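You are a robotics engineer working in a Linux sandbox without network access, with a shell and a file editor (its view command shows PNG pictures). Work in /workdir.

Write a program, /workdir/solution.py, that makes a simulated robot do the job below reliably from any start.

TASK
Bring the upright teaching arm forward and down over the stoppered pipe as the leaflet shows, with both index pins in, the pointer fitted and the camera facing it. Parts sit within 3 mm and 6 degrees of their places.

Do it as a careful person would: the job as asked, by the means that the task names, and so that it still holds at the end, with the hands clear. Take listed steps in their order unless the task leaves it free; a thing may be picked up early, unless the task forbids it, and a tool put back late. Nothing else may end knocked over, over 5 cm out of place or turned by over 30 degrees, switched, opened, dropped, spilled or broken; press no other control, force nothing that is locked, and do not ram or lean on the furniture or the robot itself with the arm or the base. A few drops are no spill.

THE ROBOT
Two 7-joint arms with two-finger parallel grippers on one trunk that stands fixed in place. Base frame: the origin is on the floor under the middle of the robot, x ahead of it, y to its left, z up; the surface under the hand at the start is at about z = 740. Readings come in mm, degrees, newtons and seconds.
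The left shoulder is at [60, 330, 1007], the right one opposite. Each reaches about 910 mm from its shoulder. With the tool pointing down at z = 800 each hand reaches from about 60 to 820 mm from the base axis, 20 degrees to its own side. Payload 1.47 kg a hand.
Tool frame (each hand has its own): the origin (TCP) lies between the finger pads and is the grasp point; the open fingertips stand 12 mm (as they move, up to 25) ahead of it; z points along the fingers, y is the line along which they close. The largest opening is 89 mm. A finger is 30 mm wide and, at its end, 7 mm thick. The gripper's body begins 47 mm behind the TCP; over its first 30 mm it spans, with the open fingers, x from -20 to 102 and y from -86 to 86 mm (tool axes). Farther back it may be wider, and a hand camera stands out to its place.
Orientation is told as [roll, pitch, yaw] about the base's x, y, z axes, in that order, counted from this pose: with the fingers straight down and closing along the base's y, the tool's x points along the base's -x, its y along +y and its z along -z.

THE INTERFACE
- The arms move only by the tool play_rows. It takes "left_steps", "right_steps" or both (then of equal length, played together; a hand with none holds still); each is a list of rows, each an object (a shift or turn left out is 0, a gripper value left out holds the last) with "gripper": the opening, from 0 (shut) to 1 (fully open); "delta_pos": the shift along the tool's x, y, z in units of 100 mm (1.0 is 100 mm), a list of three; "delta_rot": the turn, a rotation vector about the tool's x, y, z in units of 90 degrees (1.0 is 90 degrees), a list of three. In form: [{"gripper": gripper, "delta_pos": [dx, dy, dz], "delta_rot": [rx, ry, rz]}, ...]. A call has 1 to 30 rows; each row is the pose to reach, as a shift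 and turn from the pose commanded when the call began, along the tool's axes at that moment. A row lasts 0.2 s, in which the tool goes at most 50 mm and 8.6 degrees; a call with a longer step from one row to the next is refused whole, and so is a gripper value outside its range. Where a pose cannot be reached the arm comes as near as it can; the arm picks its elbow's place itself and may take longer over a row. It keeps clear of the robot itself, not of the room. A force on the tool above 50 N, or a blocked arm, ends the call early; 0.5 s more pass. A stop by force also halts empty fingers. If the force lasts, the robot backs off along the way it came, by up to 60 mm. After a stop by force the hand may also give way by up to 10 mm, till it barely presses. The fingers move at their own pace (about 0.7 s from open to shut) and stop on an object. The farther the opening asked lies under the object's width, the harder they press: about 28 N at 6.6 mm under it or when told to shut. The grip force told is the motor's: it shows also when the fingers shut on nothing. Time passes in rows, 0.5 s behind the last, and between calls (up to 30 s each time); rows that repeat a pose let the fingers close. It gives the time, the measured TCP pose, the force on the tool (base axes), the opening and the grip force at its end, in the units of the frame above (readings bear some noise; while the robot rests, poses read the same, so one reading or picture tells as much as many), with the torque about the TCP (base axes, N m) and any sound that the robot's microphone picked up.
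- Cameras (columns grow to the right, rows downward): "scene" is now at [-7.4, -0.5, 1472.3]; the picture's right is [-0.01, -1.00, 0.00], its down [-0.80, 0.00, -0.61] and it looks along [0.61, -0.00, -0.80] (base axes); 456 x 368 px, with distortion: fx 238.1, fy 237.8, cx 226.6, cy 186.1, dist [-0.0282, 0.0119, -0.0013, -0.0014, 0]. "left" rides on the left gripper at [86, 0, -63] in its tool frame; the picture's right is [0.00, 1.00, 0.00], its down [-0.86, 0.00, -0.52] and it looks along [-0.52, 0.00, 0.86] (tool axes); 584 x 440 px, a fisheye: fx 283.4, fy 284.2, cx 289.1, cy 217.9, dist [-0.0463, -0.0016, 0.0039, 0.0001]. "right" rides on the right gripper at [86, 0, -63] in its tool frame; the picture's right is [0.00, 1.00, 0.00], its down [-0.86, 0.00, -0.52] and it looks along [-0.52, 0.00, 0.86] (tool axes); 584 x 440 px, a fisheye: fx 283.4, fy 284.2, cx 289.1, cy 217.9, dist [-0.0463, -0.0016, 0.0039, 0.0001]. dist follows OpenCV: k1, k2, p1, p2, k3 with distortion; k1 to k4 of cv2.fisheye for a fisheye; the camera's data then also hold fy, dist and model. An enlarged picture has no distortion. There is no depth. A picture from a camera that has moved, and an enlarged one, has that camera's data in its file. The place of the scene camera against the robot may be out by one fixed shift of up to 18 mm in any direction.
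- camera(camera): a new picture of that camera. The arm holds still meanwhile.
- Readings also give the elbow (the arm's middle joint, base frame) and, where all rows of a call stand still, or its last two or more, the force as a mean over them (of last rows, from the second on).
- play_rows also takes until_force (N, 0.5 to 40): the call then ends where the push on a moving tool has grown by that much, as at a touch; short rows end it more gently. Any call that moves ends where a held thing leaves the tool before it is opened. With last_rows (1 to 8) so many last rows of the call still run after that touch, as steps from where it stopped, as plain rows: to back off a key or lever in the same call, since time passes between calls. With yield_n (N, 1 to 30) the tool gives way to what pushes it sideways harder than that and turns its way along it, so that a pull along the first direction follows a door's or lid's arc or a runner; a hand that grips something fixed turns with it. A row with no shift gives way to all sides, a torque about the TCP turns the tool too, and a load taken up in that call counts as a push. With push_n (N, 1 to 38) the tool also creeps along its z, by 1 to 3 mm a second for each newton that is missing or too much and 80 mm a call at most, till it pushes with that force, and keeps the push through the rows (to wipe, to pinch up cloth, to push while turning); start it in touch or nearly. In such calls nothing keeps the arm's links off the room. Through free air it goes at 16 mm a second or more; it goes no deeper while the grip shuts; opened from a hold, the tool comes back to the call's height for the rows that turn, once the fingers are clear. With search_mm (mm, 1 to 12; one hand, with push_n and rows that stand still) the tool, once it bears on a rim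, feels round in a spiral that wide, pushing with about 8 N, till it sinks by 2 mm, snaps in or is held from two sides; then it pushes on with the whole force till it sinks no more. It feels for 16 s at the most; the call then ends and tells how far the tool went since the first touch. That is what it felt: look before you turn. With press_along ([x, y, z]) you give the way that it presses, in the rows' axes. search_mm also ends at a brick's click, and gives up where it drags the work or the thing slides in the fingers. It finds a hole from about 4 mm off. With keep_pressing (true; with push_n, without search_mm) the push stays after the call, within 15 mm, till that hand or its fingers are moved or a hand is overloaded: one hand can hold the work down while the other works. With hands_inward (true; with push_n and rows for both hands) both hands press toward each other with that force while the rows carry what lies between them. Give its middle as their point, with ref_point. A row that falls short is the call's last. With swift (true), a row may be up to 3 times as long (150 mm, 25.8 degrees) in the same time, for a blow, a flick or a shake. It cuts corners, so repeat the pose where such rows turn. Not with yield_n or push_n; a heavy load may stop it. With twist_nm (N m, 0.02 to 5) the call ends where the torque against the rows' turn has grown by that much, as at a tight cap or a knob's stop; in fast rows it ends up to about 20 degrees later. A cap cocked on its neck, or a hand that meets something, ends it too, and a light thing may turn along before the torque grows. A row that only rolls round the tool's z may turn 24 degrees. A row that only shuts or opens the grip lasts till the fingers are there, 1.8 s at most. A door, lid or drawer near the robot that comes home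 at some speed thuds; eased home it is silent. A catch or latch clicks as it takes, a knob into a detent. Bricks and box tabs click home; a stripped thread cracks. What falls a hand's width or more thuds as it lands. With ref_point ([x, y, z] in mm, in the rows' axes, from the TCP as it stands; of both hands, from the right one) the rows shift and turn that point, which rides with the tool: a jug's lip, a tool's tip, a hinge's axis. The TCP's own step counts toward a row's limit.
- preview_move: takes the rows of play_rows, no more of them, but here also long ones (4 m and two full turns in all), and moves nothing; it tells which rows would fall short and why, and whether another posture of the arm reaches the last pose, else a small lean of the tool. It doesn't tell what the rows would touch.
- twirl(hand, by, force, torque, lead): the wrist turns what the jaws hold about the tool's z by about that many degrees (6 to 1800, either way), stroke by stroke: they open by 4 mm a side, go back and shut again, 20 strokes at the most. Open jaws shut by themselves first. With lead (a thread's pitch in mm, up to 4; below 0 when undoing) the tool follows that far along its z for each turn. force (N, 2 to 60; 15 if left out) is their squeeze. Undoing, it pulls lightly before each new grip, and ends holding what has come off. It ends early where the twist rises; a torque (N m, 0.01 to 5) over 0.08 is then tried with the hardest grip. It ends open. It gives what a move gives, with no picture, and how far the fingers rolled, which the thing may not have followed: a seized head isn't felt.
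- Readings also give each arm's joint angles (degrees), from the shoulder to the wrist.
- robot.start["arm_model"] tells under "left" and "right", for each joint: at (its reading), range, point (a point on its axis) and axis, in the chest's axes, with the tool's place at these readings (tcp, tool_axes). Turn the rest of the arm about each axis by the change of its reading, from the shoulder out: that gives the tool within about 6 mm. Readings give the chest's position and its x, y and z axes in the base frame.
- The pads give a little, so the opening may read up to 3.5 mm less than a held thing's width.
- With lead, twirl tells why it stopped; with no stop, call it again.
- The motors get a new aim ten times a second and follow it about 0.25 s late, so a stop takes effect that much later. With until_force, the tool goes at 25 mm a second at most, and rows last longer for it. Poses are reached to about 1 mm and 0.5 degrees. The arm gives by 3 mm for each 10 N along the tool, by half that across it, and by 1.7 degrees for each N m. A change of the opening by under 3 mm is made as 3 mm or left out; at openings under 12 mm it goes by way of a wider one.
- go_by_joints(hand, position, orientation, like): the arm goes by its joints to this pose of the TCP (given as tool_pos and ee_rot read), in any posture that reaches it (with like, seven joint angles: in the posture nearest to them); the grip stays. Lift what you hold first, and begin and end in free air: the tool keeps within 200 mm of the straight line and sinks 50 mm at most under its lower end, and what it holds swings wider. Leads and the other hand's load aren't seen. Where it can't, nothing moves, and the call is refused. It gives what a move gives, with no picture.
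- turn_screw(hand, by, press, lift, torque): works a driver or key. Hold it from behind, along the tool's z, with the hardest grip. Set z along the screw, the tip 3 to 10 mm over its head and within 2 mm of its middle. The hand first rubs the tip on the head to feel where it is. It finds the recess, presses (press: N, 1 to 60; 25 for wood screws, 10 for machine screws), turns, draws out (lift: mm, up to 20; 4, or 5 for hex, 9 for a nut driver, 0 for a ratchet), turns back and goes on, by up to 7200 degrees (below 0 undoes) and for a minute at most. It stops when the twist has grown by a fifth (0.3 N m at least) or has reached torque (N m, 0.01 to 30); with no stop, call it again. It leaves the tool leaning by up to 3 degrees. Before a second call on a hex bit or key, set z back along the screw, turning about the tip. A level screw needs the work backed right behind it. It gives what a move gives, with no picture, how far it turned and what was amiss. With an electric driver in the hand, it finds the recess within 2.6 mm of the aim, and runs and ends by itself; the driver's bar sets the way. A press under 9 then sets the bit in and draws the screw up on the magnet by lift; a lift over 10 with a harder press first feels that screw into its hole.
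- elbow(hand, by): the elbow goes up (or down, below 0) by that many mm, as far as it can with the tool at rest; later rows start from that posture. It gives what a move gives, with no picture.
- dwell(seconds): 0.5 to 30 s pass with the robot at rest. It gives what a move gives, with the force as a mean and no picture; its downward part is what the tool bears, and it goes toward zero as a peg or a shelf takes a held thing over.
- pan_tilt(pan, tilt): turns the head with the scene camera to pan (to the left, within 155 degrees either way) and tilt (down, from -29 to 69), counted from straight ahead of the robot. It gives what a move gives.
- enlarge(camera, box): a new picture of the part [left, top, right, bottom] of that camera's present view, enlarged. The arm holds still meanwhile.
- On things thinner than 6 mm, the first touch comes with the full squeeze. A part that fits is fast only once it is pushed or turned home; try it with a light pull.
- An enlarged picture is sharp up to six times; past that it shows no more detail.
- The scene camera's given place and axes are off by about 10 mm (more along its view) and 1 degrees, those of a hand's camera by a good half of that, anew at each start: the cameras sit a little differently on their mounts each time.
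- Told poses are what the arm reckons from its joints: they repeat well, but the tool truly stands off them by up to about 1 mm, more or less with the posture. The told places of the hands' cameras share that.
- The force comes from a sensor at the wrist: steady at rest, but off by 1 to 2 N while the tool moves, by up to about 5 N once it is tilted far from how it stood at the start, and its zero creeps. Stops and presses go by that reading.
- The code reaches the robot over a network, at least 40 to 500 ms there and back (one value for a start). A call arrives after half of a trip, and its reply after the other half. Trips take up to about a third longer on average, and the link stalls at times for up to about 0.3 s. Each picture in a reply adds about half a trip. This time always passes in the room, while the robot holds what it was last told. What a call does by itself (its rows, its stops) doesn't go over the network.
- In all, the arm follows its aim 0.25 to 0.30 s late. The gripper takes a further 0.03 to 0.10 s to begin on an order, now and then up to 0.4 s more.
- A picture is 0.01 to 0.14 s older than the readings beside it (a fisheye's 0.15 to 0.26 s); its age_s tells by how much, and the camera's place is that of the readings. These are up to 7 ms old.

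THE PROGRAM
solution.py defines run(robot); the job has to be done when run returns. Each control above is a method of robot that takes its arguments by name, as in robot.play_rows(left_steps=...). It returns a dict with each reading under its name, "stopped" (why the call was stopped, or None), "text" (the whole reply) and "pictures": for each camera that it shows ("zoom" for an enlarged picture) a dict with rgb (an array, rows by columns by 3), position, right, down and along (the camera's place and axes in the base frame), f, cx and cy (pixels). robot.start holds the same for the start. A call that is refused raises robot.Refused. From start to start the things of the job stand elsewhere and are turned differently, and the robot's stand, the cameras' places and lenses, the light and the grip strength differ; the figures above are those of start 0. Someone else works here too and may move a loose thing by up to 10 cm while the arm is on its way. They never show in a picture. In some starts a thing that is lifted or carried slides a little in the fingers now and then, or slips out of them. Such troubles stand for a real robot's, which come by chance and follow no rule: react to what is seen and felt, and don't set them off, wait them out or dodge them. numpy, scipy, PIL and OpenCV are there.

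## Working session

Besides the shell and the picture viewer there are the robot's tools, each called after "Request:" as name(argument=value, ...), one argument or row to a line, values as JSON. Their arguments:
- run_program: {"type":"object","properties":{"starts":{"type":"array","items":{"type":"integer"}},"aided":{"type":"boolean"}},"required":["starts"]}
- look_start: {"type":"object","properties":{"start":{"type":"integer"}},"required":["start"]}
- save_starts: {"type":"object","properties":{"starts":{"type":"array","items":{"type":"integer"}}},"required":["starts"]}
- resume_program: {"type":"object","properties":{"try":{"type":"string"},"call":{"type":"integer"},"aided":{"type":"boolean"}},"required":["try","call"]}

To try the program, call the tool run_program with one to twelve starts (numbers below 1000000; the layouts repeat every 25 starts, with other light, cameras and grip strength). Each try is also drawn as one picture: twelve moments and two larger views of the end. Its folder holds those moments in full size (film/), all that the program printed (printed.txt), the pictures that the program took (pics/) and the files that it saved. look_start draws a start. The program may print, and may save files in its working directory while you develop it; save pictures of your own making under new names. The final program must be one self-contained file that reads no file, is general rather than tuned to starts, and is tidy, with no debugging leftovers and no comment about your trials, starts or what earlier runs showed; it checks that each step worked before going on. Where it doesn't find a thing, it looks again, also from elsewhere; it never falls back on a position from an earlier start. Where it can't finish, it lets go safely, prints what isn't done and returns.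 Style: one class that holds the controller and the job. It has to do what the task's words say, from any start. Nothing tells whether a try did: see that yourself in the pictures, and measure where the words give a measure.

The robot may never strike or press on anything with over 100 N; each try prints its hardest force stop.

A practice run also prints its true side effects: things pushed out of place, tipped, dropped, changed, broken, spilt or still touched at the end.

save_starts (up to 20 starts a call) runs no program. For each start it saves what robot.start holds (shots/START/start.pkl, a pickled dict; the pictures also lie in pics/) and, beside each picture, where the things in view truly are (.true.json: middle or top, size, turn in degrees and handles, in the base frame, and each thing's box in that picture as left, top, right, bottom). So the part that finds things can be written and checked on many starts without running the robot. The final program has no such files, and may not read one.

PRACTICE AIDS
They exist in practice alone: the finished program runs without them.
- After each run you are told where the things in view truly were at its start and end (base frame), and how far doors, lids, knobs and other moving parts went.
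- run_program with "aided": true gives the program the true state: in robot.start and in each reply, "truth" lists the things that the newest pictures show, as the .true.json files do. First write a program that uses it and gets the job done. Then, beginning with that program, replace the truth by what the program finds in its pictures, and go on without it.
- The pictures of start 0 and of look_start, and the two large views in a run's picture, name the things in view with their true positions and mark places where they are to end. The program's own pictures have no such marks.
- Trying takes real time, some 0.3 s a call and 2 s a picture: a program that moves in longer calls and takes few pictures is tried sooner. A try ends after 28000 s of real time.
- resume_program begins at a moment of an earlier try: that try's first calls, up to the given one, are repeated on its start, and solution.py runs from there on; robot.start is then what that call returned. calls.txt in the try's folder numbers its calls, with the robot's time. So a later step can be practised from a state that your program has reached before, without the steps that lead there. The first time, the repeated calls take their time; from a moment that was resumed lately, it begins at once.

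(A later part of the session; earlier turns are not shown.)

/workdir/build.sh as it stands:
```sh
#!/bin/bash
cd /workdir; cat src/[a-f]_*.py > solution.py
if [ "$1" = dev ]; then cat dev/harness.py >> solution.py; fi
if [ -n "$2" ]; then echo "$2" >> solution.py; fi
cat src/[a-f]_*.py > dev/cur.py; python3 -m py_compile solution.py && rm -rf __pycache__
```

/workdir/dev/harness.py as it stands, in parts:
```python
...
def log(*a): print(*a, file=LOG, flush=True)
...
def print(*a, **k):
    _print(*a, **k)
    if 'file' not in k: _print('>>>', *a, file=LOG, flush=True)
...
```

```bash
cd /workdir && cat dev/harness.py && cat dev/rec.sh && cat dev/sm.sh; ./build.sh dev && tail -5 solution.py
```

```text
# ======================= dev harness (not part of the final program) =======================
import pickle, time, traceback, sys
np.set_printoptions(precision=1, suppress=True, linewidth=200)
LOG = open('log.txt', 'w')
def log(*a): print(*a, file=LOG, flush=True)
_print = print
def print(*a, **k):
    _print(*a, **k)
    if 'file' not in k: _print('>>>', *a, file=LOG, flush=True)
def six(t): return np.r_[t[:3, 3], Rotation.from_matrix(t[:3, :3]).as_rotvec(degrees=True)]
def rpy(t): return Rotation.from_matrix(t[:3, :3] @ DOWN).as_euler('xyz', degrees=True)
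def slim(p): return {k: v for k, v in p.items() if k not in ('soft', 'masks')}
import warnings; warnings.filterwarnings('ignore', message='Gimbal')
class Dev(TeachingArmJob):
    n = 0; pics = []; fits = []; truth = {}; states = {}
    def call(self, control, **a):
        try: r = super().call(control, **a); self.n += 1
        except self.robot.Refused as e: log('  REFUSED', control, str(a)[:200], e); self.n += 1; raise
        if r.get('truth'): self.truth = r['truth']
        h = self.hand
        if control in ('play_rows', 'go_by_joints') and h:
            rows = a.get(h + '_steps', [])
            extra = [l for l in r['text'].split('\n') if l and not l.startswith(('t:', 'left_', 'right_', 'chest', 'head', 'stop', 'truth')) and 'joints allow' not in l]
            log('  #%d t%.0f' % (self.n, r['t']), control[:2], h[0], len(rows), {k: v for k, v in a.items() if k in ('until_force', 'push_n')} or '',
                self.tool(h)[:3, 3], rpy(self.tool(h)).round(), 'F', np.array(r[h + '_force']), 'op', r[h + '_opening'],
                'J', self.joints(h).round().astype(int).tolist(), ('dJ%.0f' % abs(self.joints(h) - a['like']).max() if 'like' in a else ''), (r['stopped'] or '')[:150], ' '.join(extra)[:200])
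        return r
    def develop(self, camera, shot):
        p = super().develop(camera, shot); p['n'] = self.n; p['truth'] = self.truth
        if camera != 'scene': p['tool'] = self.tool(camera); p['opening'] = self.state[camera + '_opening']
        self.pics.append(p); return p
    def tr(self, word):
        return [(t['centre'], t.get('yaw'), t.get('tilt')) for t in self.truth if word in t['name']]
    def tang(self): return [t['now'] for w in JOINTS for t in self.truth if t['name'].endswith(w) and 'now' in t]
    def refine(self, pictures, things=(), kit_spread=(0,) * 9, reaches=(5, 3, 1.5, 0.8), but=()):
        out = super().refine(pictures, things, kit_spread, reaches, but)
        who = next(f.name for f in traceback.extract_stack()[-2::-1] if f.name not in ('fit', '<genexpr>', 'best_fit'))
        self.fits.append(dict(who=who, pics=[p['n'] for p in pictures], things=things, kit_spread=kit_spread, reaches=reaches, but=but, out=tuple(out), kit=self.kit, angles=self.angles, fitted=dict(self.fitted)))
        log('  fit%d' % (len(self.fits) - 1), who, [p['n'] for p in pictures], *([t[0], six(inv(t[2]) @ p @ inv(t[1]) @ t[2])] for t, p in zip(things, out[2])),
            *(('kit', six(inv(self.kit) @ out[0])[:3], out[1]) if any(kit_spread) else ()), 'share', np.array(out[3]) * 100,
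            *(('TRUE', self.tang()) if who == 'measure' else ()))
        return out
    def calibrate(self):
        log('rough kit', six(self.kit), 'leaflet', six(self.leaflet_place))
        super().calibrate()
        with np.printoptions(precision=2): log('kit', six(self.kit), 'mounts', *(six(self.eye[h] @ inv(self.told_eye[h])) for h in HANDS))
        for s, k, p in self.loose: log('  loose %.2f' % s, k, middle_of(k, p), p[:3, 2])
    def examine(self, kind, place, pictures, lean=0.5):
        r, share = super().examine(kind, place, pictures, lean)
        log('  examine', kind, 'share %.2f' % share, 'pics', [p['n'] for p in pictures], apply(r, (0, 0, max(c[:, 2].max() for c, _ in PARTS[kind]['shapes']) / 2)), 'tilt %.0f' % angle_between(r[:3, 2], Z), r[:2, 2], 'TRUE', self.tr(kind if kind != 'pipe' else 'practice'))
        return r, share
    def study(self, kind, place):
        self.studies = getattr(self, 'studies', 0) + 1
        if self.studies > 5: raise SystemError('too many studies')
        log('  study', kind, middle_of(kind, place)); return super().study(kind, place)
    def survey(self, *pictures):
        super().survey(*pictures)
        if len(pictures) < 5: log('  survey', [p['n'] for p in pictures], *('%s%.2f%s/%.0f' % (k[:3], s, middle_of(k, p).round().astype(int).tolist(), angle_between(p[:3, 2], Z)) for s, k, p in self.loose), 'TRUE', self.kind and self.tr(self.kind if self.kind != 'pipe' else 'practice'))
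    def put_down(self):
        super().put_down(); log('  put down', self.kind, middle_of(*self.loose[-1][1:]), 'tilt %.0f' % angle_between(self.loose[-1][2][:3, 2], Z))
    def travel(self, route, opening=None):
        if self.held is None or DROPS.get(self.name, 0) <= 0 or (self.aim[self.hand] @ self.held)[2, 3] > 1100 or RNG.random() < 0.15: return super().travel(route, opening)
        DROPS[self.name] -= 1; hand, (goal, corners, _) = self.hand, route
        way = np.vstack([np.linspace(a, b, int(length([a, b]) / 10) + 2)[1:] for a, b in zip(corners, corners[1:])])
        tools = self.chain(hand, way)[0]; k = int(RNG.integers(0, len(way)))
        for c in corners[1:]:
            i = np.argmin(abs(way - c).sum(1))
            if i < k: self.go_by_joints(tools[i], way[i])
        self.go_by_joints(tools[k], way[k]); pace = RNG.uniform(15, 40); path = []
        for t in tools[k + 1:]:
            d, a = apart(t, path[-1] if path else tools[k])
            if d > pace or a > 5: path.append(t)
        path = (path + [path[-1] if path else tools[k]] * 4)[:4]; rows = []; log('  DROP', self.name, 'from', (tools[k] @ self.held)[:3, 3], 'pace %.0f' % pace)
        for i, t in enumerate(path):
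            c = six(inv(self.aim[hand]) @ t); rows.append(dict(delta_pos=(c[:3] / 100).tolist(), delta_rot=(c[3:] / 90).tolist()))
            if i >= 1: rows[-1]['gripper'] = (self.opening() + 10) / WIDEST
        try: self.call('play_rows', **{hand + '_steps': rows})
        except self.robot.Refused: self.set_fingers(self.opening() + 10)
        self.aim[hand] = self.tool(hand); self.set_fingers(0); self.check_grip(); self.held = None
        raise RuntimeError('forced drop left the part in the fingers')
    def inspect(self, name):
        r = super().inspect(name); log('  inspect', name, None if r is None else (misfit(SEATS[name][0], self.fitted[name]), self.fitted[name][:2, 2] * 57.3), 'TRUE', self.tr(SEATS[name][0] if name != 'pipe' else 'practice'), self.tang()); return r
    def plan_pick(self, name, place):
        t0 = time.time(); r = super().plan_pick(name, place); log('  pick', name, r and r[:3], '%.1fs' % (time.time() - t0)); return r
    def persist(self, step, *a):
        log('STEP', step.__name__, *a, 'call', self.n)
        self.states[self.n] = pickle.loads(pickle.dumps({k: v for k, v in self.__dict__.items() if k not in ('robot', 'troubles', 'state', 'lens', 'steps')}))
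        self.states[self.n]['state'] = {k: v for k, v in self.state.items() if k not in ('pictures', 'text')}
        if not DROPS: return super().persist(step, *a)
        try: return super().persist(step, *a)
        except self.troubles as e:
            print('STEP FAILED', a, e)
            if self.held is not None or a in (('pipe',), ()): raise
RESUME = None; LOST = None; COUNT = 99; DROPS = {}; RNG = np.random.default_rng()
def make(robot):
    if not RESUME: return Dev(robot)
    import glob
    d = pickle.load(open(glob.glob('/workdir/runs/%s*/dev.pkl' % RESUME[0])[0], 'rb')); st = d['states'][RESUME[1]]
    job = Dev.__new__(Dev); job.__dict__.update(st); job.robot = robot; job.troubles = (RuntimeError, robot.Refused)
    job.__dict__.setdefault('trail', {h: [] for h in HANDS}); job.fitted = job.fitted if isinstance(job.fitted, dict) else {n: pose() for n in job.fitted}
    job.state.update(robot.start); job.lens = d.get('lens') or {h: next(p for n, p in d['pics'].items() if p['camera'] == h and p.get('model') == 'fisheye') for h in HANDS}
    job.n = RESUME[1]; k = sorted(d['states']).index(RESUME[1]) + d.get('first', 0) if len(RESUME) < 3 else RESUME[2]
    if LOST:
        job.aim = {h: job.tool(h) for h in HANDS}; job.loose = [o for o in job.loose if o[1] != LOST]; job.trail = {h: [] for h in HANDS}; job.kind = LOST
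    job.first = k; steps = job.steps()[k:k + COUNT]; job.steps = lambda: steps
    return job
def run(robot):
    job = make(robot); t0 = time.time()
    try:
        job.work()
    except Exception:
        log(traceback.format_exc()); _print(traceback.format_exc()[-900:])
    finally:
        _print('real %.0fs, robot %.0fs, %d calls' % (time.time() - t0, job.state['t'], job.n))
        pickle.dump(dict(pics={p['n']: slim(p) for p in job.pics}, fits=job.fits, states=job.states, eye=job.eye, told_eye=job.told_eye, kit=job.kit, first=getattr(job, 'first', 0), lens={h: slim(p) for h, p in job.lens.items()}), open('dev.pkl', 'wb'))
#!/bin/bash
# rec.sh RUN [FROM] [TO] [WIDTH]: recovery summary
f=$(ls /workdir/runs/$1*/log.txt | head -1)
awk -v a="${2:-STEP}" -v b="$3" 'index($0,a){on=1} b!="" && on && index($0,b){exit} on' $f | grep -E "^STEP|DROP|>>>|examine [a-z]|study|pick|put down|inspect [a-z]|survey|stopped|REFUSED|Error|push_n" | sed -E 's/ +/ /g; s/\[ /[/g; s/ J \[[^]]*\]//; s/array//g; s/np.float64//g; s/[()]//g; s/\.0\b//g; s/stopped in row ([0-9]+) [a-z ]+: the force on the tool changed.*/TOUCH\1/; s/.until_force.: /uf/; s/, / /g; s/\.( |\])/\1/g; s/-0( |\])/0\1/g' | cut -c1-${4:-200}
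#!/bin/bash
# sm.sh RUN [FROM] [TO]: compact summary (no moves, last fit of each picture set only)
f=$(ls /workdir/runs/$1*/log.txt | head -1)
awk -v a="${2:-STEP}" -v b="$3" 'index($0,a){on=1} b!="" && on && index($0,b){exit} on' $f | grep -vE "^  #.*(op [0-9.]+ J \[[^]]*\] (dJ[0-9]+)? *$)" | sed -E 's/ +/ /g; s/\[ /[/g; s/ J \[[^]]*\]//; s/array//g; s/[()]//g; s/\.0\b//g; s/stopped in row ([0-9]+) [a-z ]+: the force on the tool changed.*/TOUCH\1/; s/.until_force.: /uf/; s/, / /g; s/\.( |\])/\1/g; s/-0( |\])/0\1/g' | awk '{k=$2 $3} /^ fit/{ if (k!=pk && p!="") print p; p=$0; pk=k; next} {if(p!="")print p; p=""; pk=""; print} END{if(p!="")print p}' | cut -c1-${4:-170}
    except Exception:
        log(traceback.format_exc()); _print(traceback.format_exc()[-900:])
    finally:
        _print('real %.0fs, robot %.0fs, %d calls' % (time.time() - t0, job.state['t'], job.n))
        pickle.dump(dict(pics={p['n']: slim(p) for p in job.pics}, fits=job.fits, states=job.states, eye=job.eye, told_eye=job.told_eye, kit=job.kit, first=getattr(job, 'first', 0), lens={h: slim(p) for h, p in job.lens.items()}), open('dev.pkl', 'wb'))
```

Request:
run_program(
  starts=[179,180,181,182,183,184],
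  aided=true,
)

```text
start 179: the program ran to its end; ended at 625 s after 354 calls; force stops 0; side effects: none; picture: runs/034_start179/film.png
truly, at the start (base frame, mm): index pin middle [470.0, 94.0, 748.0], turned -104.0 degrees; index pin middle [498.0, 149.0, 748.0], turned -75.0 degrees; practice pipe middle [743.0, 239.0, 758.0], turned 9.0 degrees; pipe stopper middle [521.0, 260.0, 748.0], turned -2.0 degrees; mast camera middle [678.0, -209.0, 752.0], turned -3.0 degrees; teach pointer middle [530.0, -140.0, 797.0], turned -115.0 degrees; teaching wrist middle [627.0, 160.0, 1039.0], turned to -0.0 degrees (shut -10.0, open 95.0); teaching forearm middle [657.0, 160.0, 973.0], turned to -0.0 degrees (shut -10.0, open 95.0); teaching upper arm middle [628.0, 160.0, 896.0], turned to -0.0 degrees (shut -10.0, open 55.0); tool holder middle [560.0, -154.0, 754.0], turned -115.0 degrees
truly, at the end (base frame, mm): index pin middle [634.0, 58.0, 891.0], turned -88.0 degrees; index pin middle [600.0, 141.0, 845.0], turned -94.0 degrees; practice pipe middle [623.0, -4.0, 770.0], turned 12.0 degrees; pipe stopper middle [622.0, -4.0, 788.0], turned 90.0 degrees; mast camera middle [678.0, -209.0, 752.0], turned -3.0 degrees; teach pointer middle [531.0, -140.0, 797.0], turned -123.0 degrees; yellow hose plug middle [468.0, -509.0, 747.0], turned 90.0 degrees
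truly, parts that move: teaching wrist turns from -10 (shut) to 95 (open) degrees: -0 at the start, -0 to 70.1 on the way, 64.9 at the end; teaching forearm turns from -10 (shut) to 95 (open) degrees: -0 at the start, -0 to 72.5 on the way, 72.2 at the end; teaching upper arm turns from -10 (shut) to 55 (open) degrees: -0 at the start, -0.1 to 42.5 on the way, 42.5 at the end
Trying again: the stopper slipped out of the fingers.
Trying again: the pointer did not go in.
Trying again: the pointer did not go in.
Trying again: the pointer did not go in.
Trying again: the pointer did not go in.
Trying again: the pointer did not go in.
Giving up: the pointer did not go in. Not done: pointer, joint angles, camera.
real 356s, robot 625s, 354 calls

start 180: the program ran to its end; ended at 505 s after 342 calls; force stops 0; side effects: none; picture: runs/034_start180/film.png
truly, at the start (base frame, mm): index pin middle [445.0, 13.0, 748.0], turned -92.0 degrees; index pin middle [455.0, -54.0, 748.0], turned -91.0 degrees; practice pipe middle [535.0, 158.0, 758.0], turned 53.0 degrees; pipe stopper middle [508.0, 74.0, 748.0], turned 24.0 degrees; mast camera middle [485.0, -162.0, 775.0], turned -76.0 degrees; teach pointer middle [663.0, -220.0, 797.0], turned -83.0 degrees; teaching wrist middle [627.0, 60.0, 1039.0], turned to -0.0 degrees (shut -10.0, open 95.0); teaching forearm middle [657.0, 60.0, 973.0], turned to -0.0 degrees (shut -10.0, open 95.0); teaching upper arm middle [628.0, 60.0, 896.0], turned to -0.0 degrees (shut -10.0, open 55.0); tool holder middle [697.0, -217.0, 754.0], turned -83.0 degrees
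truly, at the end (base frame, mm): index pin middle [601.0, 40.0, 845.0], turned -90.0 degrees; index pin middle [634.0, -40.0, 895.0], turned -90.0 degrees; practice pipe middle [623.0, -105.0, 770.0], turned 39.0 degrees; pipe stopper middle [624.0, -104.0, 788.0], turned -8.0 degrees; mast camera middle [668.0, -154.0, 787.0], turned -89.0 degrees; teach pointer middle [623.0, -105.0, 852.0], turned -77.0 degrees
truly, parts that move: teaching wrist turns from -10 (shut) to 95 (open) degrees: -0 at the start, -0 to 69.5 on the way, 69.2 at the end; teaching forearm turns from -10 (shut) to 95 (open) degrees: -0 at the start, -0 to 71.1 on the way, 70.1 at the end; teaching upper arm turns from -10 (shut) to 55 (open) degrees: -0 at the start, -0.1 to 40.4 on the way, 40.4 at the end
The teaching arm is set up.
real 279s, robot 505s, 342 calls

start 181: the program ran to its end; ended at 518 s after 310 calls; force stops 0; side effects: none; picture: runs/034_start181/film.png
truly, at the start (base frame, mm): index pin middle [476.0, 112.0, 748.0], turned -110.0 degrees; index pin middle [493.0, 2.0, 748.0], turned -92.0 degrees; practice pipe middle [403.0, 47.0, 758.0], turned 17.0 degrees; pipe stopper middle [589.0, 366.0, 748.0], turned 177.0 degrees; mast camera middle [466.0, -83.0, 752.0], turned 21.0 degrees; teach pointer middle [498.0, -205.0, 797.0], turned -67.0 degrees; teaching wrist middle [627.0, 160.0, 1039.0], turned to -0.0 degrees (shut -10.0, open 95.0); teaching forearm middle [657.0, 160.0, 973.0], turned to -0.0 degrees (shut -10.0, open 95.0); teaching upper arm middle [628.0, 160.0, 896.0], turned to -0.0 degrees (shut -10.0, open 55.0); tool holder middle [530.0, -192.0, 754.0], turned -67.0 degrees
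truly, at the end (base frame, mm): index pin middle [600.0, 140.0, 845.0], turned -90.0 degrees; index pin middle [634.0, 61.0, 896.0], turned -90.0 degrees; practice pipe middle [624.0, -5.0, 770.0], turned 18.0 degrees; pipe stopper middle [624.0, -5.0, 788.0], turned 177.0 degrees; mast camera middle [668.0, -54.0, 787.0], turned -90.0 degrees; teach pointer middle [623.0, -5.0, 853.0], turned -68.0 degrees; yellow hose plug middle [468.0, -509.0, 747.0], turned 90.0 degrees
truly, parts that move: teaching wrist turns from -10 (shut) to 95 (open) degrees: -0 at the start, -0 to 69.5 on the way, 69.5 at the end; teaching forearm turns from -10 (shut) to 95 (open) degrees: -0 at the start, -0 to 70.7 on the way, 70.5 at the end; teaching upper arm turns from -10 (shut) to 55 (open) degrees: -0 at the start, -0.1 to 39.9 on the way, 39.9 at the end
The teaching arm is set up.
real 267s, robot 518s, 310 calls

start 182: the program ran to its end; ended at 564 s after 302 calls; force stops 0; side effects: none; picture: runs/034_start182/film.png
truly, at the start (base frame, mm): index pin middle [528.0, 136.0, 748.0], turned -59.0 degrees; index pin middle [483.0, -80.0, 748.0], turned -83.0 degrees; practice pipe middle [440.0, 121.0, 758.0], turned 102.0 degrees; pipe stopper middle [475.0, -27.0, 748.0], turned 42.0 degrees; mast camera middle [465.0, -205.0, 752.0], turned -68.0 degrees; teach pointer middle [543.0, -249.0, 797.0], turned -94.0 degrees; teaching wrist middle [627.0, 60.0, 1039.0], turned to -0.0 degrees (shut -10.0, open 95.0); tool holder middle [576.0, -252.0, 754.0], turned -94.0 degrees; teaching forearm middle [657.0, 60.0, 973.0], turned to -0.0 degrees (shut -10.0, open 95.0); teaching upper arm middle [628.0, 60.0, 896.0], turned to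 -0.0 degrees (shut -10.0, open 55.0)
truly, at the end (base frame, mm): index pin middle [600.0, 40.0, 844.0], turned -90.0 degrees; index pin middle [634.0, -39.0, 896.0], turned -90.0 degrees; practice pipe middle [623.0, -105.0, 770.0], turned 71.0 degrees; pipe stopper middle [623.0, -105.0, 788.0], turned 12.0 degrees; mast camera middle [668.0, -154.0, 787.0], turned -90.0 degrees; teach pointer middle [623.0, -104.0, 853.0], turned -102.0 degrees
truly, parts that move: teaching wrist turns from -10 (shut) to 95 (open) degrees: -0 at the start, -0 to 70.1 on the way, 69.9 at the end; teaching forearm turns from -10 (shut) to 95 (open) degrees: -0 at the start, -0 to 70.6 on the way, 70.6 at the end; teaching upper arm turns from -10 (shut) to 55 (open) degrees: -0 at the start, -0 to 40 on the way, 40 at the end
The teaching arm is set up.
real 287s, robot 564s, 302 calls

start 183: the program ran to its end; ended at 622 s after 364 calls; force stops 0; side effects: none; picture: runs/034_start183/film.png
truly, at the start (base frame, mm): index pin middle [502.0, 132.0, 748.0], turned -73.0 degrees; index pin middle [501.0, -4.0, 748.0], turned -86.0 degrees; practice pipe middle [433.0, 217.0, 758.0], turned -171.0 degrees; pipe stopper middle [544.0, 260.0, 748.0], turned -153.0 degrees; mast camera middle [508.0, -184.0, 752.0], turned -98.0 degrees; teach pointer middle [605.0, -119.0, 797.0], turned -90.0 degrees; teaching wrist middle [627.0, 160.0, 1039.0], turned to -0.0 degrees (shut -10.0, open 95.0); teaching forearm middle [657.0, 160.0, 973.0], turned to -0.0 degrees (shut -10.0, open 95.0); teaching upper arm middle [628.0, 160.0, 896.0], turned to -0.0 degrees (shut -10.0, open 55.0); tool holder middle [639.0, -119.0, 754.0], turned -90.0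 degrees
truly, at the end (base frame, mm): index pin middle [601.0, 140.0, 845.0], turned -90.0 degrees; index pin middle [634.0, 61.0, 896.0], turned -90.0 degrees; practice pipe middle [624.0, -5.0, 770.0], turned -157.0 degrees; pipe stopper middle [624.0, -5.0, 788.0], turned -154.0 degrees; mast camera middle [668.0, -54.0, 787.0], turned -89.0 degrees; teach pointer middle [623.0, -5.0, 853.0], turned -78.0 degrees; yellow hose plug middle [468.0, -509.0, 747.0], turned 90.0 degrees
truly, parts that move: teaching wrist turns from -10 (shut) to 95 (open) degrees: -0 at the start, -0 to 69.7 on the way, 69.4 at the end; teaching forearm turns from -10 (shut) to 95 (open) degrees: -0 at the start, -0 to 71.4 on the way, 70.4 at the end; teaching upper arm turns from -10 (shut) to 55 (open) degrees: -0 at the start, -0 to 41 on the way, 40 at the end
The teaching arm is set up.
real 326s, robot 622s, 364 calls

start 184: the program ran to its end; ended at 910 s after 550 calls; force stops 0; side effects: none; picture: runs/034_start184/film.png
truly, at the start (base frame, mm): index pin middle [443.0, -36.0, 748.0], turned -111.0 degrees; index pin middle [460.0, 37.0, 748.0], turned -62.0 degrees; practice pipe middle [617.0, 221.0, 758.0], turned -75.0 degrees; pipe stopper middle [674.0, 174.0, 748.0], turned 9.0 degrees; mast camera middle [677.0, -274.0, 752.0], turned 43.0 degrees; teach pointer middle [524.0, -294.0, 797.0], turned -68.0 degrees; teaching wrist middle [627.0, 60.0, 1039.0], turned to -0.0 degrees (shut -10.0, open 95.0); teaching forearm middle [657.0, 60.0, 973.0], turned to -0.0 degrees (shut -10.0, open 95.0); teaching upper arm middle [628.0, 60.0, 896.0], turned to -0.0 degrees (shut -10.0, open 55.0); tool holder middle [555.0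, -282.0, 754.0], turned -68.0 degrees
truly, at the end (base frame, mm): index pin middle [634.0, -40.0, 895.0], turned -90.0 degrees; index pin middle [600.0, 40.0, 845.0], turned -90.0 degrees; practice pipe middle [623.0, -104.0, 770.0], turned -75.0 degrees; pipe stopper middle [623.0, -105.0, 788.0], turned 25.0 degrees; mast camera middle [587.0, -229.0, 757.0], turned -86.0 degrees; teach pointer middle [623.0, -105.0, 853.0], turned -66.0 degrees
truly, parts that move: teaching wrist turns from -10 (shut) to 95 (open) degrees: -0 at the start, -0.5 to 70.7 on the way, 70.7 at the end; teaching forearm turns from -10 (shut) to 95 (open) degrees: -0 at the start, -0 to 72.2 on the way, 69.9 at the end; teaching upper arm turns from -10 (shut) to 55 (open) degrees: -0 at the start, -0 to 42.4 on the way, 40.3 at the end
Trying again: the camera slipped out of the fingers.
Trying again: the camera lies out of reach.
Trying again: the camera lies out of reach.
Trying again: the camera lies out of reach.
Trying again: the camera lies out of reach.
Giving up: the camera lies out of reach. Not done: camera.
real 515s, robot 910s, 550 calls
```

```bash
cd /workdir && dev/sm.sh 034_start179 "STEP install elbow pin" "" 210 | head -90
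```

```text
STEP install elbow pin call 234
 pick elbow pin 'left' [0.3 1  0 ] 0 0 np.float6441 1.5s
 fit61 examine [237] ['pin' [0.8 0.6 0  0  0  1.5]] share [51.7 0 0 0 0 ]
 examine pin share 0.73 pics [237] [469.5 94.2 748.1] tilt 90 [-1 0.2] TRUE [[470 94 748] -104 90 [601 140 845] -90 92]
 fit63 sight [245] ['pin' [-0.2 0  0  0  0.1 0.1]] kit [0 0.1 0.3] [40.1 69 69.9] share [83.7 84.4 82.7 44.4 82.9]
 fit65 sight [247] ['pin' [0  0  0  0.1 -0.1 0 ]] kit [-0.2 0.1 0.2] [40.2 69 70.2] share [79.2 86 80.5 44.4 83.7]
 fit66 inspect [254] ['pin' [0  -0.1 2.1 3.8 1.1 3.6]] kit [-0.4 0.1 0.1] [40.2 69 70.1] share [76.6 76.1 70.2 58.3 63 ]
 inspect elbow pin [0.8 -2.3 14.4] [1.2 -3.7] TRUE [[621 61 894] -90 95 [601 140 845] -90 92] [40.2 69 70.1]
 fit67 inspect [257] ['pin' [0  0.1 -0.2 0.6 0.4 -0.1]] kit [-0.3 0 0.2] [40.3 69.1 70.1] share [85.1 88.9 88.1 50 0 ]
 inspect elbow pin [1  -2.6 13.9] [1.6 -4.4] TRUE [[621 61 894] -90 95 [601 140 845] -90 92] [40.2 69 70.1]
 fit68 inspect [263] ['pin' [0  0  1.1 2  0.9 -7.3]] kit [0 0 0.3] [40.3 69.3 70.1] share [87.2 87.8 78.2 61.5 0 ]
 inspect elbow pin [0.3 -0.9 1.1] [0.8 -2 ] TRUE [[634 61 895] -90 93 [601 140 845] -90 92] [40.3 69.1 70.1]
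STEP true_up call 263
 fit69 measure [271 272 273 274] kit [0.1 -0.1 0.4] [40.3 69.2 70 ] share [84.9 94.6 82.3 73.9] TRUE [40.3 69.1 70.1]
STEP install pointer call 274
 pick pointer 'right' [0 1 0] 0 0 np.float6440 0.8s
 fit71 examine [277] ['pointer' [-0.7 0.5 0  0.3 0.6 0 ]] share [77.8 0 0 0 0 ]
 examine pointer share 0.78 pics [277] [530 -139.3 796.3] tilt 1 [0 0] TRUE [[530 -140 797] -115 1]
 fit72 sight [286] ['pointer' [2.3 0.3 3.3 0.8 -0.4 0.1]] kit [0.1 0.3 0.2] [40.5 69 69.9] share [82.2 92.3 64.1 91.5 87.5]
 fit74 sight [288] ['pointer' [0  0  0.2 0.2 -0.9 0 ]] kit [0.5 0.4 0.1] [40.4 68.9 69.9] share [77.5 97.8 60 91.8 83.9]
 #291 t497 pl r 21 {uf4} [624.8 -5 952.7] [0 0 0] F [-0.4 -0.1 -0.1] op 17.7 TOUCH21
>>> Trying again: the pointer did not go in.
 fit76 sight [295] ['pointer' [0  0  -0.1 0  -0.4 0 ]] kit [0 -0.1 -0.2] [42.5 71.7 68.7] share [84.3 94.5 77.4 91.9 46.4]
 fit78 sight [297] ['pointer' [0  0  0  -0.1 0.2 0.1]] kit [0.3 0.1 0 ] [42.5 71.8 67 ] share [85.1 92.8 71.8 90.1 67.2]
 #300 t514 pl r 21 {uf4} [625 -7.4 954.6] [2 1 15] F [-0.3 -0.1 -1.9] op 17.7 TOUCH20
>>> Trying again: the pointer did not go in.
 fit80 sight [304] ['pointer' [0  0  0  0  -0.3 0 ]] kit [0.2 0.1 0.2] [42.6 72.2 66.2] share [88.8 96.5 75 92 78.6]
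 fit82 sight [306] ['pointer' [0  0  0.1 0  -0.3 0.1]] kit [0.5 0.1 0.1] [42.6 72.2 65.8] share [86.7 94.5 74 90.1 85.2]
 #309 t531 pl r 21 {uf4} [625.5 -6.7 955.3] [1 1 15] F [-0.8 -0.7 -2.2] op 17.7 TOUCH19
>>> Trying again: the pointer did not go in.
 fit83 sight [315] ['pointer' [0.1 0  4.3 -0.4 1.8 0 ]] kit [0 0.2 0.4] [42.5 72.2 66.2] share [87.5 95 63.6 86.2 82.4]
 fit85 sight [317] ['pointer' [-0.1 0  0.1 0  0.1 0 ]] kit [0 0.1 0.2] [42.6 72.2 66.1] share [89.5 92.6 59.8 89.9 84.7]
 #321 t557 pl r 14 {uf4} [624.5 -6.2 949.2] [1 -1 31] F [-1.8 -0.3 -1 ] op 17.7 TOUCH3
>>> Trying again: the pointer did not go in.
 fit87 sight [325] ['pointer' [0.1 0  0  0  0.3 0 ]] kit [0.2 0.1 0.4] [42.5 71.9 65.7] share [88.8 94.5 62.2 85.9 81 ]
 fit89 sight [327] ['pointer' [0  0  0.1 -0.1 0.7 0.1]] kit [-0.4 0.3 0 ] [42.6 72 65.5] share [87.2 93.5 62 90.3 85 ]
 #331 t576 pl r 14 {uf4} [623.6 -5.8 941.9] [0 -2 31] F [-0.6 -0.5 -0.7] op 17.7 TOUCH5
>>> Trying again: the pointer did not go in.
 fit91 sight [335] ['pointer' [0  0  0  0  1.2 0 ]] kit [0.1 -0.1 0.2] [42.5 72 65.3] share [91.3 94.1 70.8 88.7 83.9]
 fit93 sight [337] ['pointer' [0  0  0.2 0  0  0 ]] kit [0 0.3 0.2] [42.6 72 65.2] share [89.7 92 70.6 90.5 81 ]
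 #340 t594 pl r 21 {uf4} [623.7 -4.9 952.3] [0 -3 31] F [-0.8 -0.3 -0.2] op 17.7 TOUCH21
>>> Giving up: the pointer did not go in Not done: pointer joint angles camera.
 fit94 sight [346] ['pointer' [-0.9 -0.3 5.1 -0.2 1.5 0.3]] share [86.4 0 0 0 0 ]
 #348 t616 pl r 14 {uf2.5} [530.8 -140.1 868.9] [0 -3 0] F [0.2 -0.5 0.3] op 17.7 TOUCH11
 put down pointer [530.5 -139.5 837.8] tilt 1
```

```bash
cd /workdir && dev/rec.sh 034_start184 "STEP install camera" "" 260 | head -60
```

```text
STEP install camera call 384
 pick camera 'right' [-0.7 0.7 0 ] 0 0 70 2.0s
 examine camera share 0.84 pics [390] [677 -274.3 751.1] tilt 90 [0.7 0.7] TRUE [[677 -274 752] 43 90]
 #403 t639 pl r 14 {uf2.5} [383 20.1 765 ] [0 0 -90] F [0.8 -0.2 -0.4] op 48.1 TOUCH11
 put down camera [382.8 19.9 751.2] tilt 90
 pick camera 'right' [1 0 0] 40 0 70 1.6s
 examine camera share 0.80 pics [409] [383.1 44.6 751 ] tilt 90 [0 -1] TRUE [[383 45 752] -90 90]
 #422 t674 pl r 14 {uf2.5} [371.9 38.2 807.8] [0 -46 -60] F [0.6 -0.6 1.1] op 48.1 TOUCH11
 put down camera [382.8 19.9 800.2] tilt 0
 pick camera 'right' [-0.9 -0.5 0 ] 0 0 70 0.7s
 examine camera share 0.87 pics [429] [381.9 21.3 775.1] tilt 0 [0 0] TRUE [[382 22 775] -60 0]
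 #435 t697 go r 0 [541.4 -164.7 887.9] [0 0 93] F [0.4 -3.2 -0.1] op 0 dJ3 stopped right hand: the held thing left the tool; the commanded pose is now the measured one 
>>> Trying again: the camera slipped out of the fingers.
 survey [439] cam0.42[574 -237 751]/90 TRUE [[587 -229 757] -86 68]
 pick camera 'right' [1  0.3 0 ] -20 12 57.99999999999999 1.3s
 examine camera share 0.34 pics [443] [591.7 -232.7 753 ] tilt 90 [-0.8 -0.6] TRUE [[587 -229 757] -86 68]
 study camera [574.1 -237.5 751.2]
 survey [448 453 457] cam0.60[568 -224 753]/90 TRUE [[587 -229 757] -86 68]
 examine camera share 0.75 pics [449 454 458] [587.2 -229.7 756.8] tilt 68 [-0.9 -0.1] TRUE [[587 -229 757] -86 68]
 pick camera None 0.6s
>>> Trying again: the camera lies out of reach.
 survey [461] cam0.43[566 -233 766]/69 TRUE [[587 -229 757] -86 68]
 pick camera 'right' [0.5 0.9 0 ] 40 12 33.80000000000001 1.6s
 examine camera share 0.27 pics [465] [582.4 -252.3 757.3] tilt 69 [-0.4 0.9] TRUE [[587 -229 757] -86 68]
 study camera [566 -233.5 766.2]
 survey [470 475 479] cam0.55[570 -226 753]/90 TRUE [[587 -229 757] -86 68]
 examine camera share 0.78 pics [471 476 480] [587.2 -229.5 757 ] tilt 69 [-0.9 -0.1] TRUE [[587 -229 757] -86 68]
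 pick camera None 0.6s
>>> Trying again: the camera lies out of reach.
 survey [483] cam0.43[565 -234 766]/69 TRUE [[587 -229 757] -86 68]
 pick camera 'right' [0.5 0.9 0 ] 40 12 33.80000000000001 1.6s
 examine camera share 0.27 pics [487] [582.5 -252.3 757.3] tilt 69 [-0.4 0.9] TRUE [[587 -229 757] -86 68]
 study camera [565.3 -234.1 766.2]
 survey [492 497 501] cam0.55[570 -226 753]/90 TRUE [[587 -229 757] -86 68]
 examine camera share 0.78 pics [493 498 502] [587.3 -229.6 756.7] tilt 69 [-0.9 -0.1] TRUE [[587 -229 757] -86 68]
 pick camera None 0.6s
>>> Trying again: the camera lies out of reach.
 survey [505] cam0.45[565 -233 766]/69 TRUE [[587 -229 757] -86 68]
 pick camera 'right' [0.5 0.9 0 ] 0 12 33.800000000000004 0.9s
 examine camera share 0.86 pics [508] [587.4 -229.3 757.2] tilt 69 [-0.9 -0.1] TRUE [[587 -229 757] -86 68]
 pick camera None 0.6s
 study camera [564.1 -230.9 766.2]
 survey [515 520 524] cam0.55[570 -226 753]/90 TRUE [[587 -229 757] -86 68]
 examine camera share 0.78 pics [516 521 525] [587.1 -229.5 756.8] tilt 69 [-0.9 -0.1] TRUE [[587 -229 757] -86 68]
 pick camera None 0.6s
>>> Trying again: the camera lies out of reach.
 survey [528] cam0.46[574 -233 753]/90 TRUE [[587 -229 757] -86 68]
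 pick camera 'right' [1 0 0] -20 0 70 0.8s
 examine camera share 0.38 pics [531] [587.2 -233.9 753 ] tilt 90 [-0.9 -0.4] TRUE [[587 -229 757] -86 68]
 study camera [574.3 -233.1 753 ]
 survey [536 542 546] cam0.55[569 -225 753]/90 TRUE [[587 -229 757] -86 68]
 examine camera share 0.79 pics [537 543 547] [587.1 -229.5 756.8] tilt 68 [-0.9 -0.1] TRUE [[587 -229 757] -86 68]
 pick camera None 0.6s
>>> Giving up: the camera lies out of reach Not done: camera.
```

```bash
cd /workdir && f=runs/034_start179/log.txt; grep -n "#28[2-9]\|#29[0-4]" $f | sed -E 's/ +/ /g' | cut -c1-330; cat dev/show.py; ls runs/034_start179 runs/034_start179/film | head -40
```

```text
311: #282 t482 pl r 8 [ 530.2 -140.5 910.1] [0. 0. 0.] F [ 0.1 -0.2 -0.9] op 18.0 J [30, 10, -8, 114, 2, 56, -160] 
312: #283 t484 go r 0 [ 622.3 -94.7 1017.3] [-1. -0. 0.] F [ 0.2 -0.1 -0.6] op 18.0 J [28, 28, -7, 72, 2, 80, -159] dJ5 
313: #284 t485 go r 0 [ 622.8 -4.1 1017.6] [-1. -1. 0.] F [ 0.1 -0.1 -0.8] op 17.7 J [34, 40, -8, 52, 4, 88, -152] dJ2 
315: #287 t488 pl r 3 [ 624.4 -4.6 1011.8] [ 0. -1. 0.] F [ 0.2 0. -0.5] op 17.7 J [34, 40, -7, 54, 4, 86, -152] 
318: #289 t490 pl r 2 [ 625.4 -4.4 1008.6] [0. 0. 0.] F [ 0.1 -0.2 -0.6] op 17.7 J [33, 41, -7, 51, 5, 88, -152] 
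319: #290 t492 pl r 5 [ 625.4 -4.7 1002.6] [0. 0. 0.] F [ 0.1 -0.2 -0.6] op 17.7 J [34, 41, -7, 53, 5, 87, -152] 
320: #291 t497 pl r 21 {'until_force': 4} [624.8 -5. 952.7] [0. 0. 0.] F [-0.4 -0.1 -0.1] op 17.7 J [34, 39, -6, 64, 4, 78, -152] stopped in row 21 (right hand): the force on the tool changed by as much as was asked; the commanded pose now lies on the row's line, as far along as 
321: #292 t501 pl r 15 [ 625.6 -4.7 1021.5] [0. 0. 0.] F [ 0.4 -0.3 -0.7] op 17.7 J [32, 42, -5, 47, 4, 91, -152] 
323: #293 t502 go r 0 [ 625.5 -4.5 1021.4] [-0. 1. 15.] F [ 0.3 -0.4 -0.7] op 17.7 J [27, 44, 7, 45, -4, 92, -164] dJ2 
# usage: show.py run fitindex... (fN) or picture numbers (pN); writes m.png
import sys,pickle,glob
exec(open('/workdir/dev/cur.py').read())
np.set_printoptions(precision=2,suppress=True,linewidth=200)
def load(run):
    d=pickle.load(open(glob.glob(f'/workdir/runs/{run}*/dev.pkl')[0],'rb'))
    for p in d['pics'].values():p['soft']=cv2.GaussianBlur(p['rgb'].astype(np.float32),(0,0),.6)
    return d
def tile(f,ims,cols):
    h=max(i.shape[0] for i in ims);w=max(i.shape[1] for i in ims);M=np.zeros((-(-len(ims)//cols)*h,min(cols,len(ims))*w,3),np.uint8)
    for k,i in enumerate(ims):M[k//cols*h:k//cols*h+i.shape[0],k%cols*w:k%cols*w+i.shape[1]]=i
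    cv2.imwrite(f,M[...,::-1])
def overlay(p,shapes,label='',sc=1):
    im=cv2.resize(p['rgb'],None,fx=sc,fy=sc,interpolation=cv2.INTER_AREA if sc<1 else cv2.INTER_CUBIC)
    if shapes:
        m=outline(p,p['eye'],shapes,[solid(c) for c,_ in shapes])
        if len(m['size']):
            e,f=find_edges(p,m,shapes,.8);ok=f&(norm(e-m['pixel'],axis=1)*m['size']<np.maximum(.5,.8*m['size']))
            for u,g in zip(m['pixel'],ok):cv2.circle(im,tuple(((u+.5)*sc-.5).round().astype(int).tolist()),1,(0,255,0) if g else(255,0,255),-1)
    im=np.ascontiguousarray(im if p['camera']=='scene' else im[::-1,::-1]);cv2.putText(im,label,(3,13),0,.5,(255,255,0));return im
def job_for(d,kit=None,angles=None,fitted=()):
    j=TeachingArmJob.__new__(TeachingArmJob);j.kit=d['kit'] if kit is None else kit;j.angles=np.zeros(3) if angles is None else angles;j.fitted=fitted if isinstance(fitted,dict) else {n:pose() for n in fitted};j.leaflet=[];j.holder=[];j.loose=[]
    for s in d['states'].values():j.leaflet=s['leaflet'] or j.leaflet
    return j
def fit_shapes(d,F,out=None):
    kit,angles,places,_=out or F['out'];j=job_for(d,fitted=F['fitted'])
    return [s for t,pl in zip(F['things'],places) for s in moved(pl,PARTS[t[0]]['shapes'])]+[(c,col if any(F['kit_spread']) else None) for c,col in kit_shapes(kit,angles)]+j.fitted_shapes(kit,angles,F['but'])
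if __name__=='__main__':
    ims=[];sc=.75;cols=4
    for a in sys.argv[1:]:
        if a[0]=='s':sc=float(a[1:])
        elif a[0]=='c':cols=int(a[1:])
        elif a[0]=='f':
            F=d['fits'][int(a[1:])]
            ims+=[overlay(d['pics'][n],fit_shapes(d,F),f'{run} {a} {F["who"]} p{n}',sc) for n in F['pics']]
        elif a[0]=='k':ims.append(overlay(d['pics'][int(a[1:])],kit_shapes(d['kit'],np.zeros(3))+[(c,'plain') for c,_ in job_for(d).leaflet],a,sc))
        elif a[0]=='p':ims.append(overlay(d['pics'][int(a[1:])],[],f'{run} {a}',sc))
        else:run=a;d=load(a)
    tile('/workdir/m.png',ims,cols)
runs/034_start179:
calls.txt
dev.pkl
film
film.png
log.txt
pics
printed.txt
solution.py

runs/034_start179/film:
00_0s.png
01_23s.png
02_54s.png
03_79s.png
04_109s.png
05_138s.png
06_196s.png
07_243s.png
08_306s.png
09_385s.png
10_502s.png
11_625s.png
```

```bash
cd /workdir && python3 dev/show.py s.9 c3 034_start179 f72 f74 f76 && echo ok
```

```text
ok
```

View /workdir/m.png

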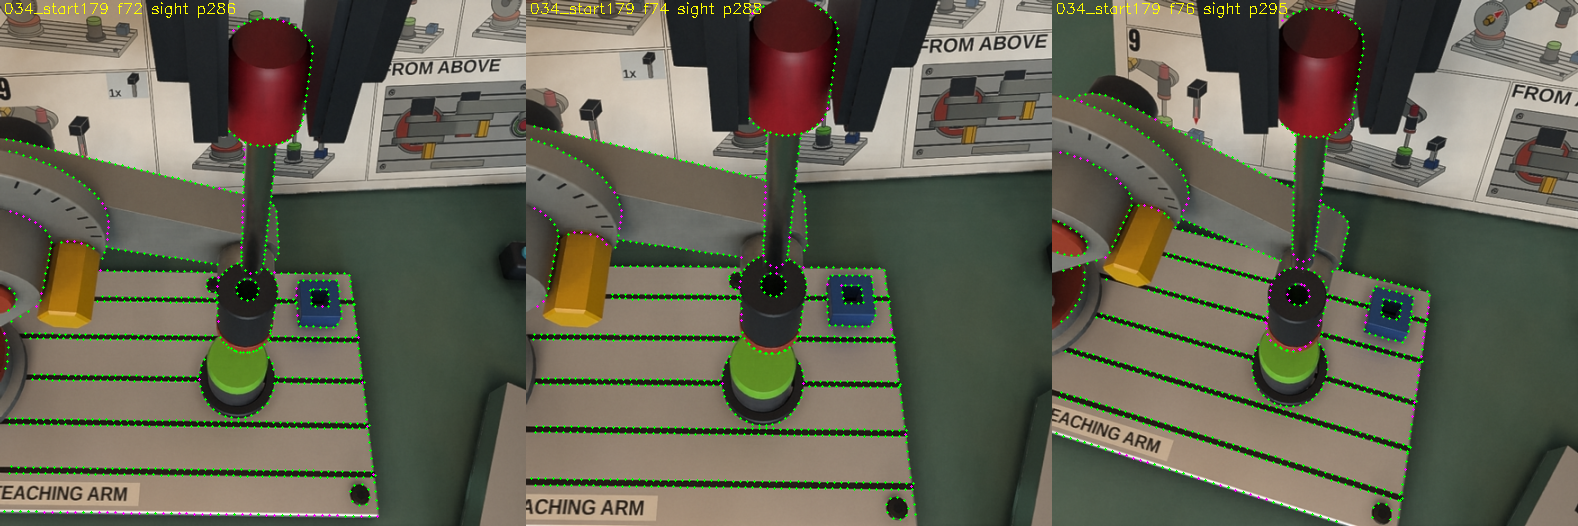

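```bash
cd /workdir && cat > /tmp/ps.py <<'X'
import glob,re
for f in sorted(glob.glob('/workdir/runs/0[23]*/log.txt')):
    t=open(f).read()
    m=re.search(r'STEP install pointer.*?(?=\nSTEP|\Z)',t,re.S)
    if not m: continue
    s=m.group(0)
    if 'DROP' in s: continue
    L=s.split('\n'); out=[]
    for l in L:
        if "'until_force': 4}" in l:
            l2=re.sub(r' +',' ',l); p=re.search(r'\} (\[.*?\]) (\[.*?\]) F (\[.*?\])',l2); st=re.search(r'stopped in row (\d+)',l2)
            out.append('%s%s'%(p.group(1).split()[-1][:-1] if p else '?', ' T'+st.group(1) if st else ''))
    si=[re.search(r'kit \[.*?\] (\[.*?\])',l) for l in L if ' sight ' in l and 'kit' in l]
    ins=[l for l in L if 'inspect pointer' in l]
    fs=[re.search(r"array\((\[.*?\])\)",l) for l in L if ' sight ' in l]
    print(f.split('/')[-2],out[:5],re.sub(r' +',' ',si[0].group(1)) if si else '', re.sub(r' +',' ',ins[-1][-20:]) if ins else '', re.sub(r'[ ,]+',' ',fs[0].group(1)) if fs and fs[0] else '')
X
python3 /tmp/ps.py | cut -c1-200
```

```text
021_start9 ['943.3', '909.5', '911.8 T3', '943.8 T21', '940.3'] [40.6 71.1 70.6] ] [42.4, 72.1, 69.4] [-0.8 0.5 0.2 -0.1 0.6 0. ]
023_start9 ['945.4', '913.6'] [40.1 69.8 70.8] ] [40.4, 70.0, 70.5] [-0.6 0. 1.3 -0. 1.8 0. ]
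024_start0 ['943.9', '911.2'] [40.6 70.4 70.5] ] [40.8, 70.6, 70.7] [-0.1 -0.1 0.6 -0.1 1.1 0.1]
024_start11 ['944.5', ' T10'] [40.7 70.2 69.8] ] [41.1, 71.0, 70.3] [-0. -0.8 0.6 -0.2 1.9 0. ]
024_start3 ['948.4', '914.4'] [40.2 69.9 70.5] ] [40.3, 70.0, 70.3] [-0.2 0.3 0.9 0. 1.6 -0. ]
025_start1 ['946.3', '914.4'] [40.2 69.4 70.3] ] [40.6, 69.7, 70.3] [ 0.2 0.3 0.3 0.3 1.6 -0.1]
025_start2 ['945.7', '914.7 T14'] [39.9 70.7 70.4] ] [40.2, 70.9, 70.5] [-0. 0.6 0.6 0.1 1.8 -0.1]
025_start4 ['945.4', '913.7'] [40.5 70. 70.3] ] [40.8, 70.4, 70.4] [-0.8 0.7 1.5 0.5 2.3 -0.1]
025_start5 ['947.7', '915.8'] [40.1 69.6 70.7] ] [40.5, 69.7, 70.9] [-0.4 0.2 0.5 0.2 2. -0.1]
026_start10 ['946.5', '913.9']  ] [40.0, 70.6, 71.4] 
026_start25 ['947.5', '915.9']  ] [40.3, 70.0, 70.2] 
026_start34 ['946.5', '']  ] [40.0, 70.6, 70.2] 
026_start6 ['947.7', '916.4']  ] [39.9, 70.0, 71.3] 
026_start7 ['947.5', '915.6']  ] [40.2, 70.4, 71.0] 
026_start8 ['946.2', '914.7']  ] [40.3, 70.4, 71.1] 
027_start28 ['947.9', '935.8 T7'] [39.9 70.1 69.9] ] [40.5, 71.8, 69.5] [-0.4 -0. 1.3 -0.3 1.3 -0. ]
027_start50 ['945.6', ' T12'] [40. 70.2 69.6] ] [40.7, 71.4, 69.6] [ 0.5 0.7 0.5 0.2 1.8 -0.2]
027_start59 ['947.8', '916.6'] [40.3 69.1 70.4] ] [40.5, 69.5, 70.4] [-0.1 0.3 0.7 0.4 1.4 -0.1]
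034_start179 ['952.7 T21', '954.6 T20', '955.3 T19', '950.7', '949.2 T3'] [40.5 69. 69.9]  [ 2.3 0.3 3.3 0.8 -0.4 0.1]
034_start180 ['947.6', '915.3'] [40.1 70. 69.3] ] [40.3, 70.6, 69.2] [ 0.5 0.4 0. 0.3 1.7 -0.1]
034_start181 ['946.9', '914.4'] [39.8 70.3 69.3] ] [39.9, 70.5, 69.5] [-0.5 0.5 0.8 0.3 1.2 -0. ]
034_start182 ['947.9', '918.7 T14'] [39.7 70.1 70.2] ] [40.0, 70.6, 69.9] [ 0.4 0.3 0.3 0.1 1.6 -0.1]
034_start183 ['946.3', ' T12'] [40. 70. 69.7] ] [40.6, 71.1, 69.4] [ 1. 0.2 -0.6 -0.1 2. 0. ]
034_start184 ['', '934.6 T7'] [40.1 69.7 69.4] ] [42.3, 72.2, 65.1] [ 0.9 0.2 1.2 -0.1 -0.3 -0. ]
```

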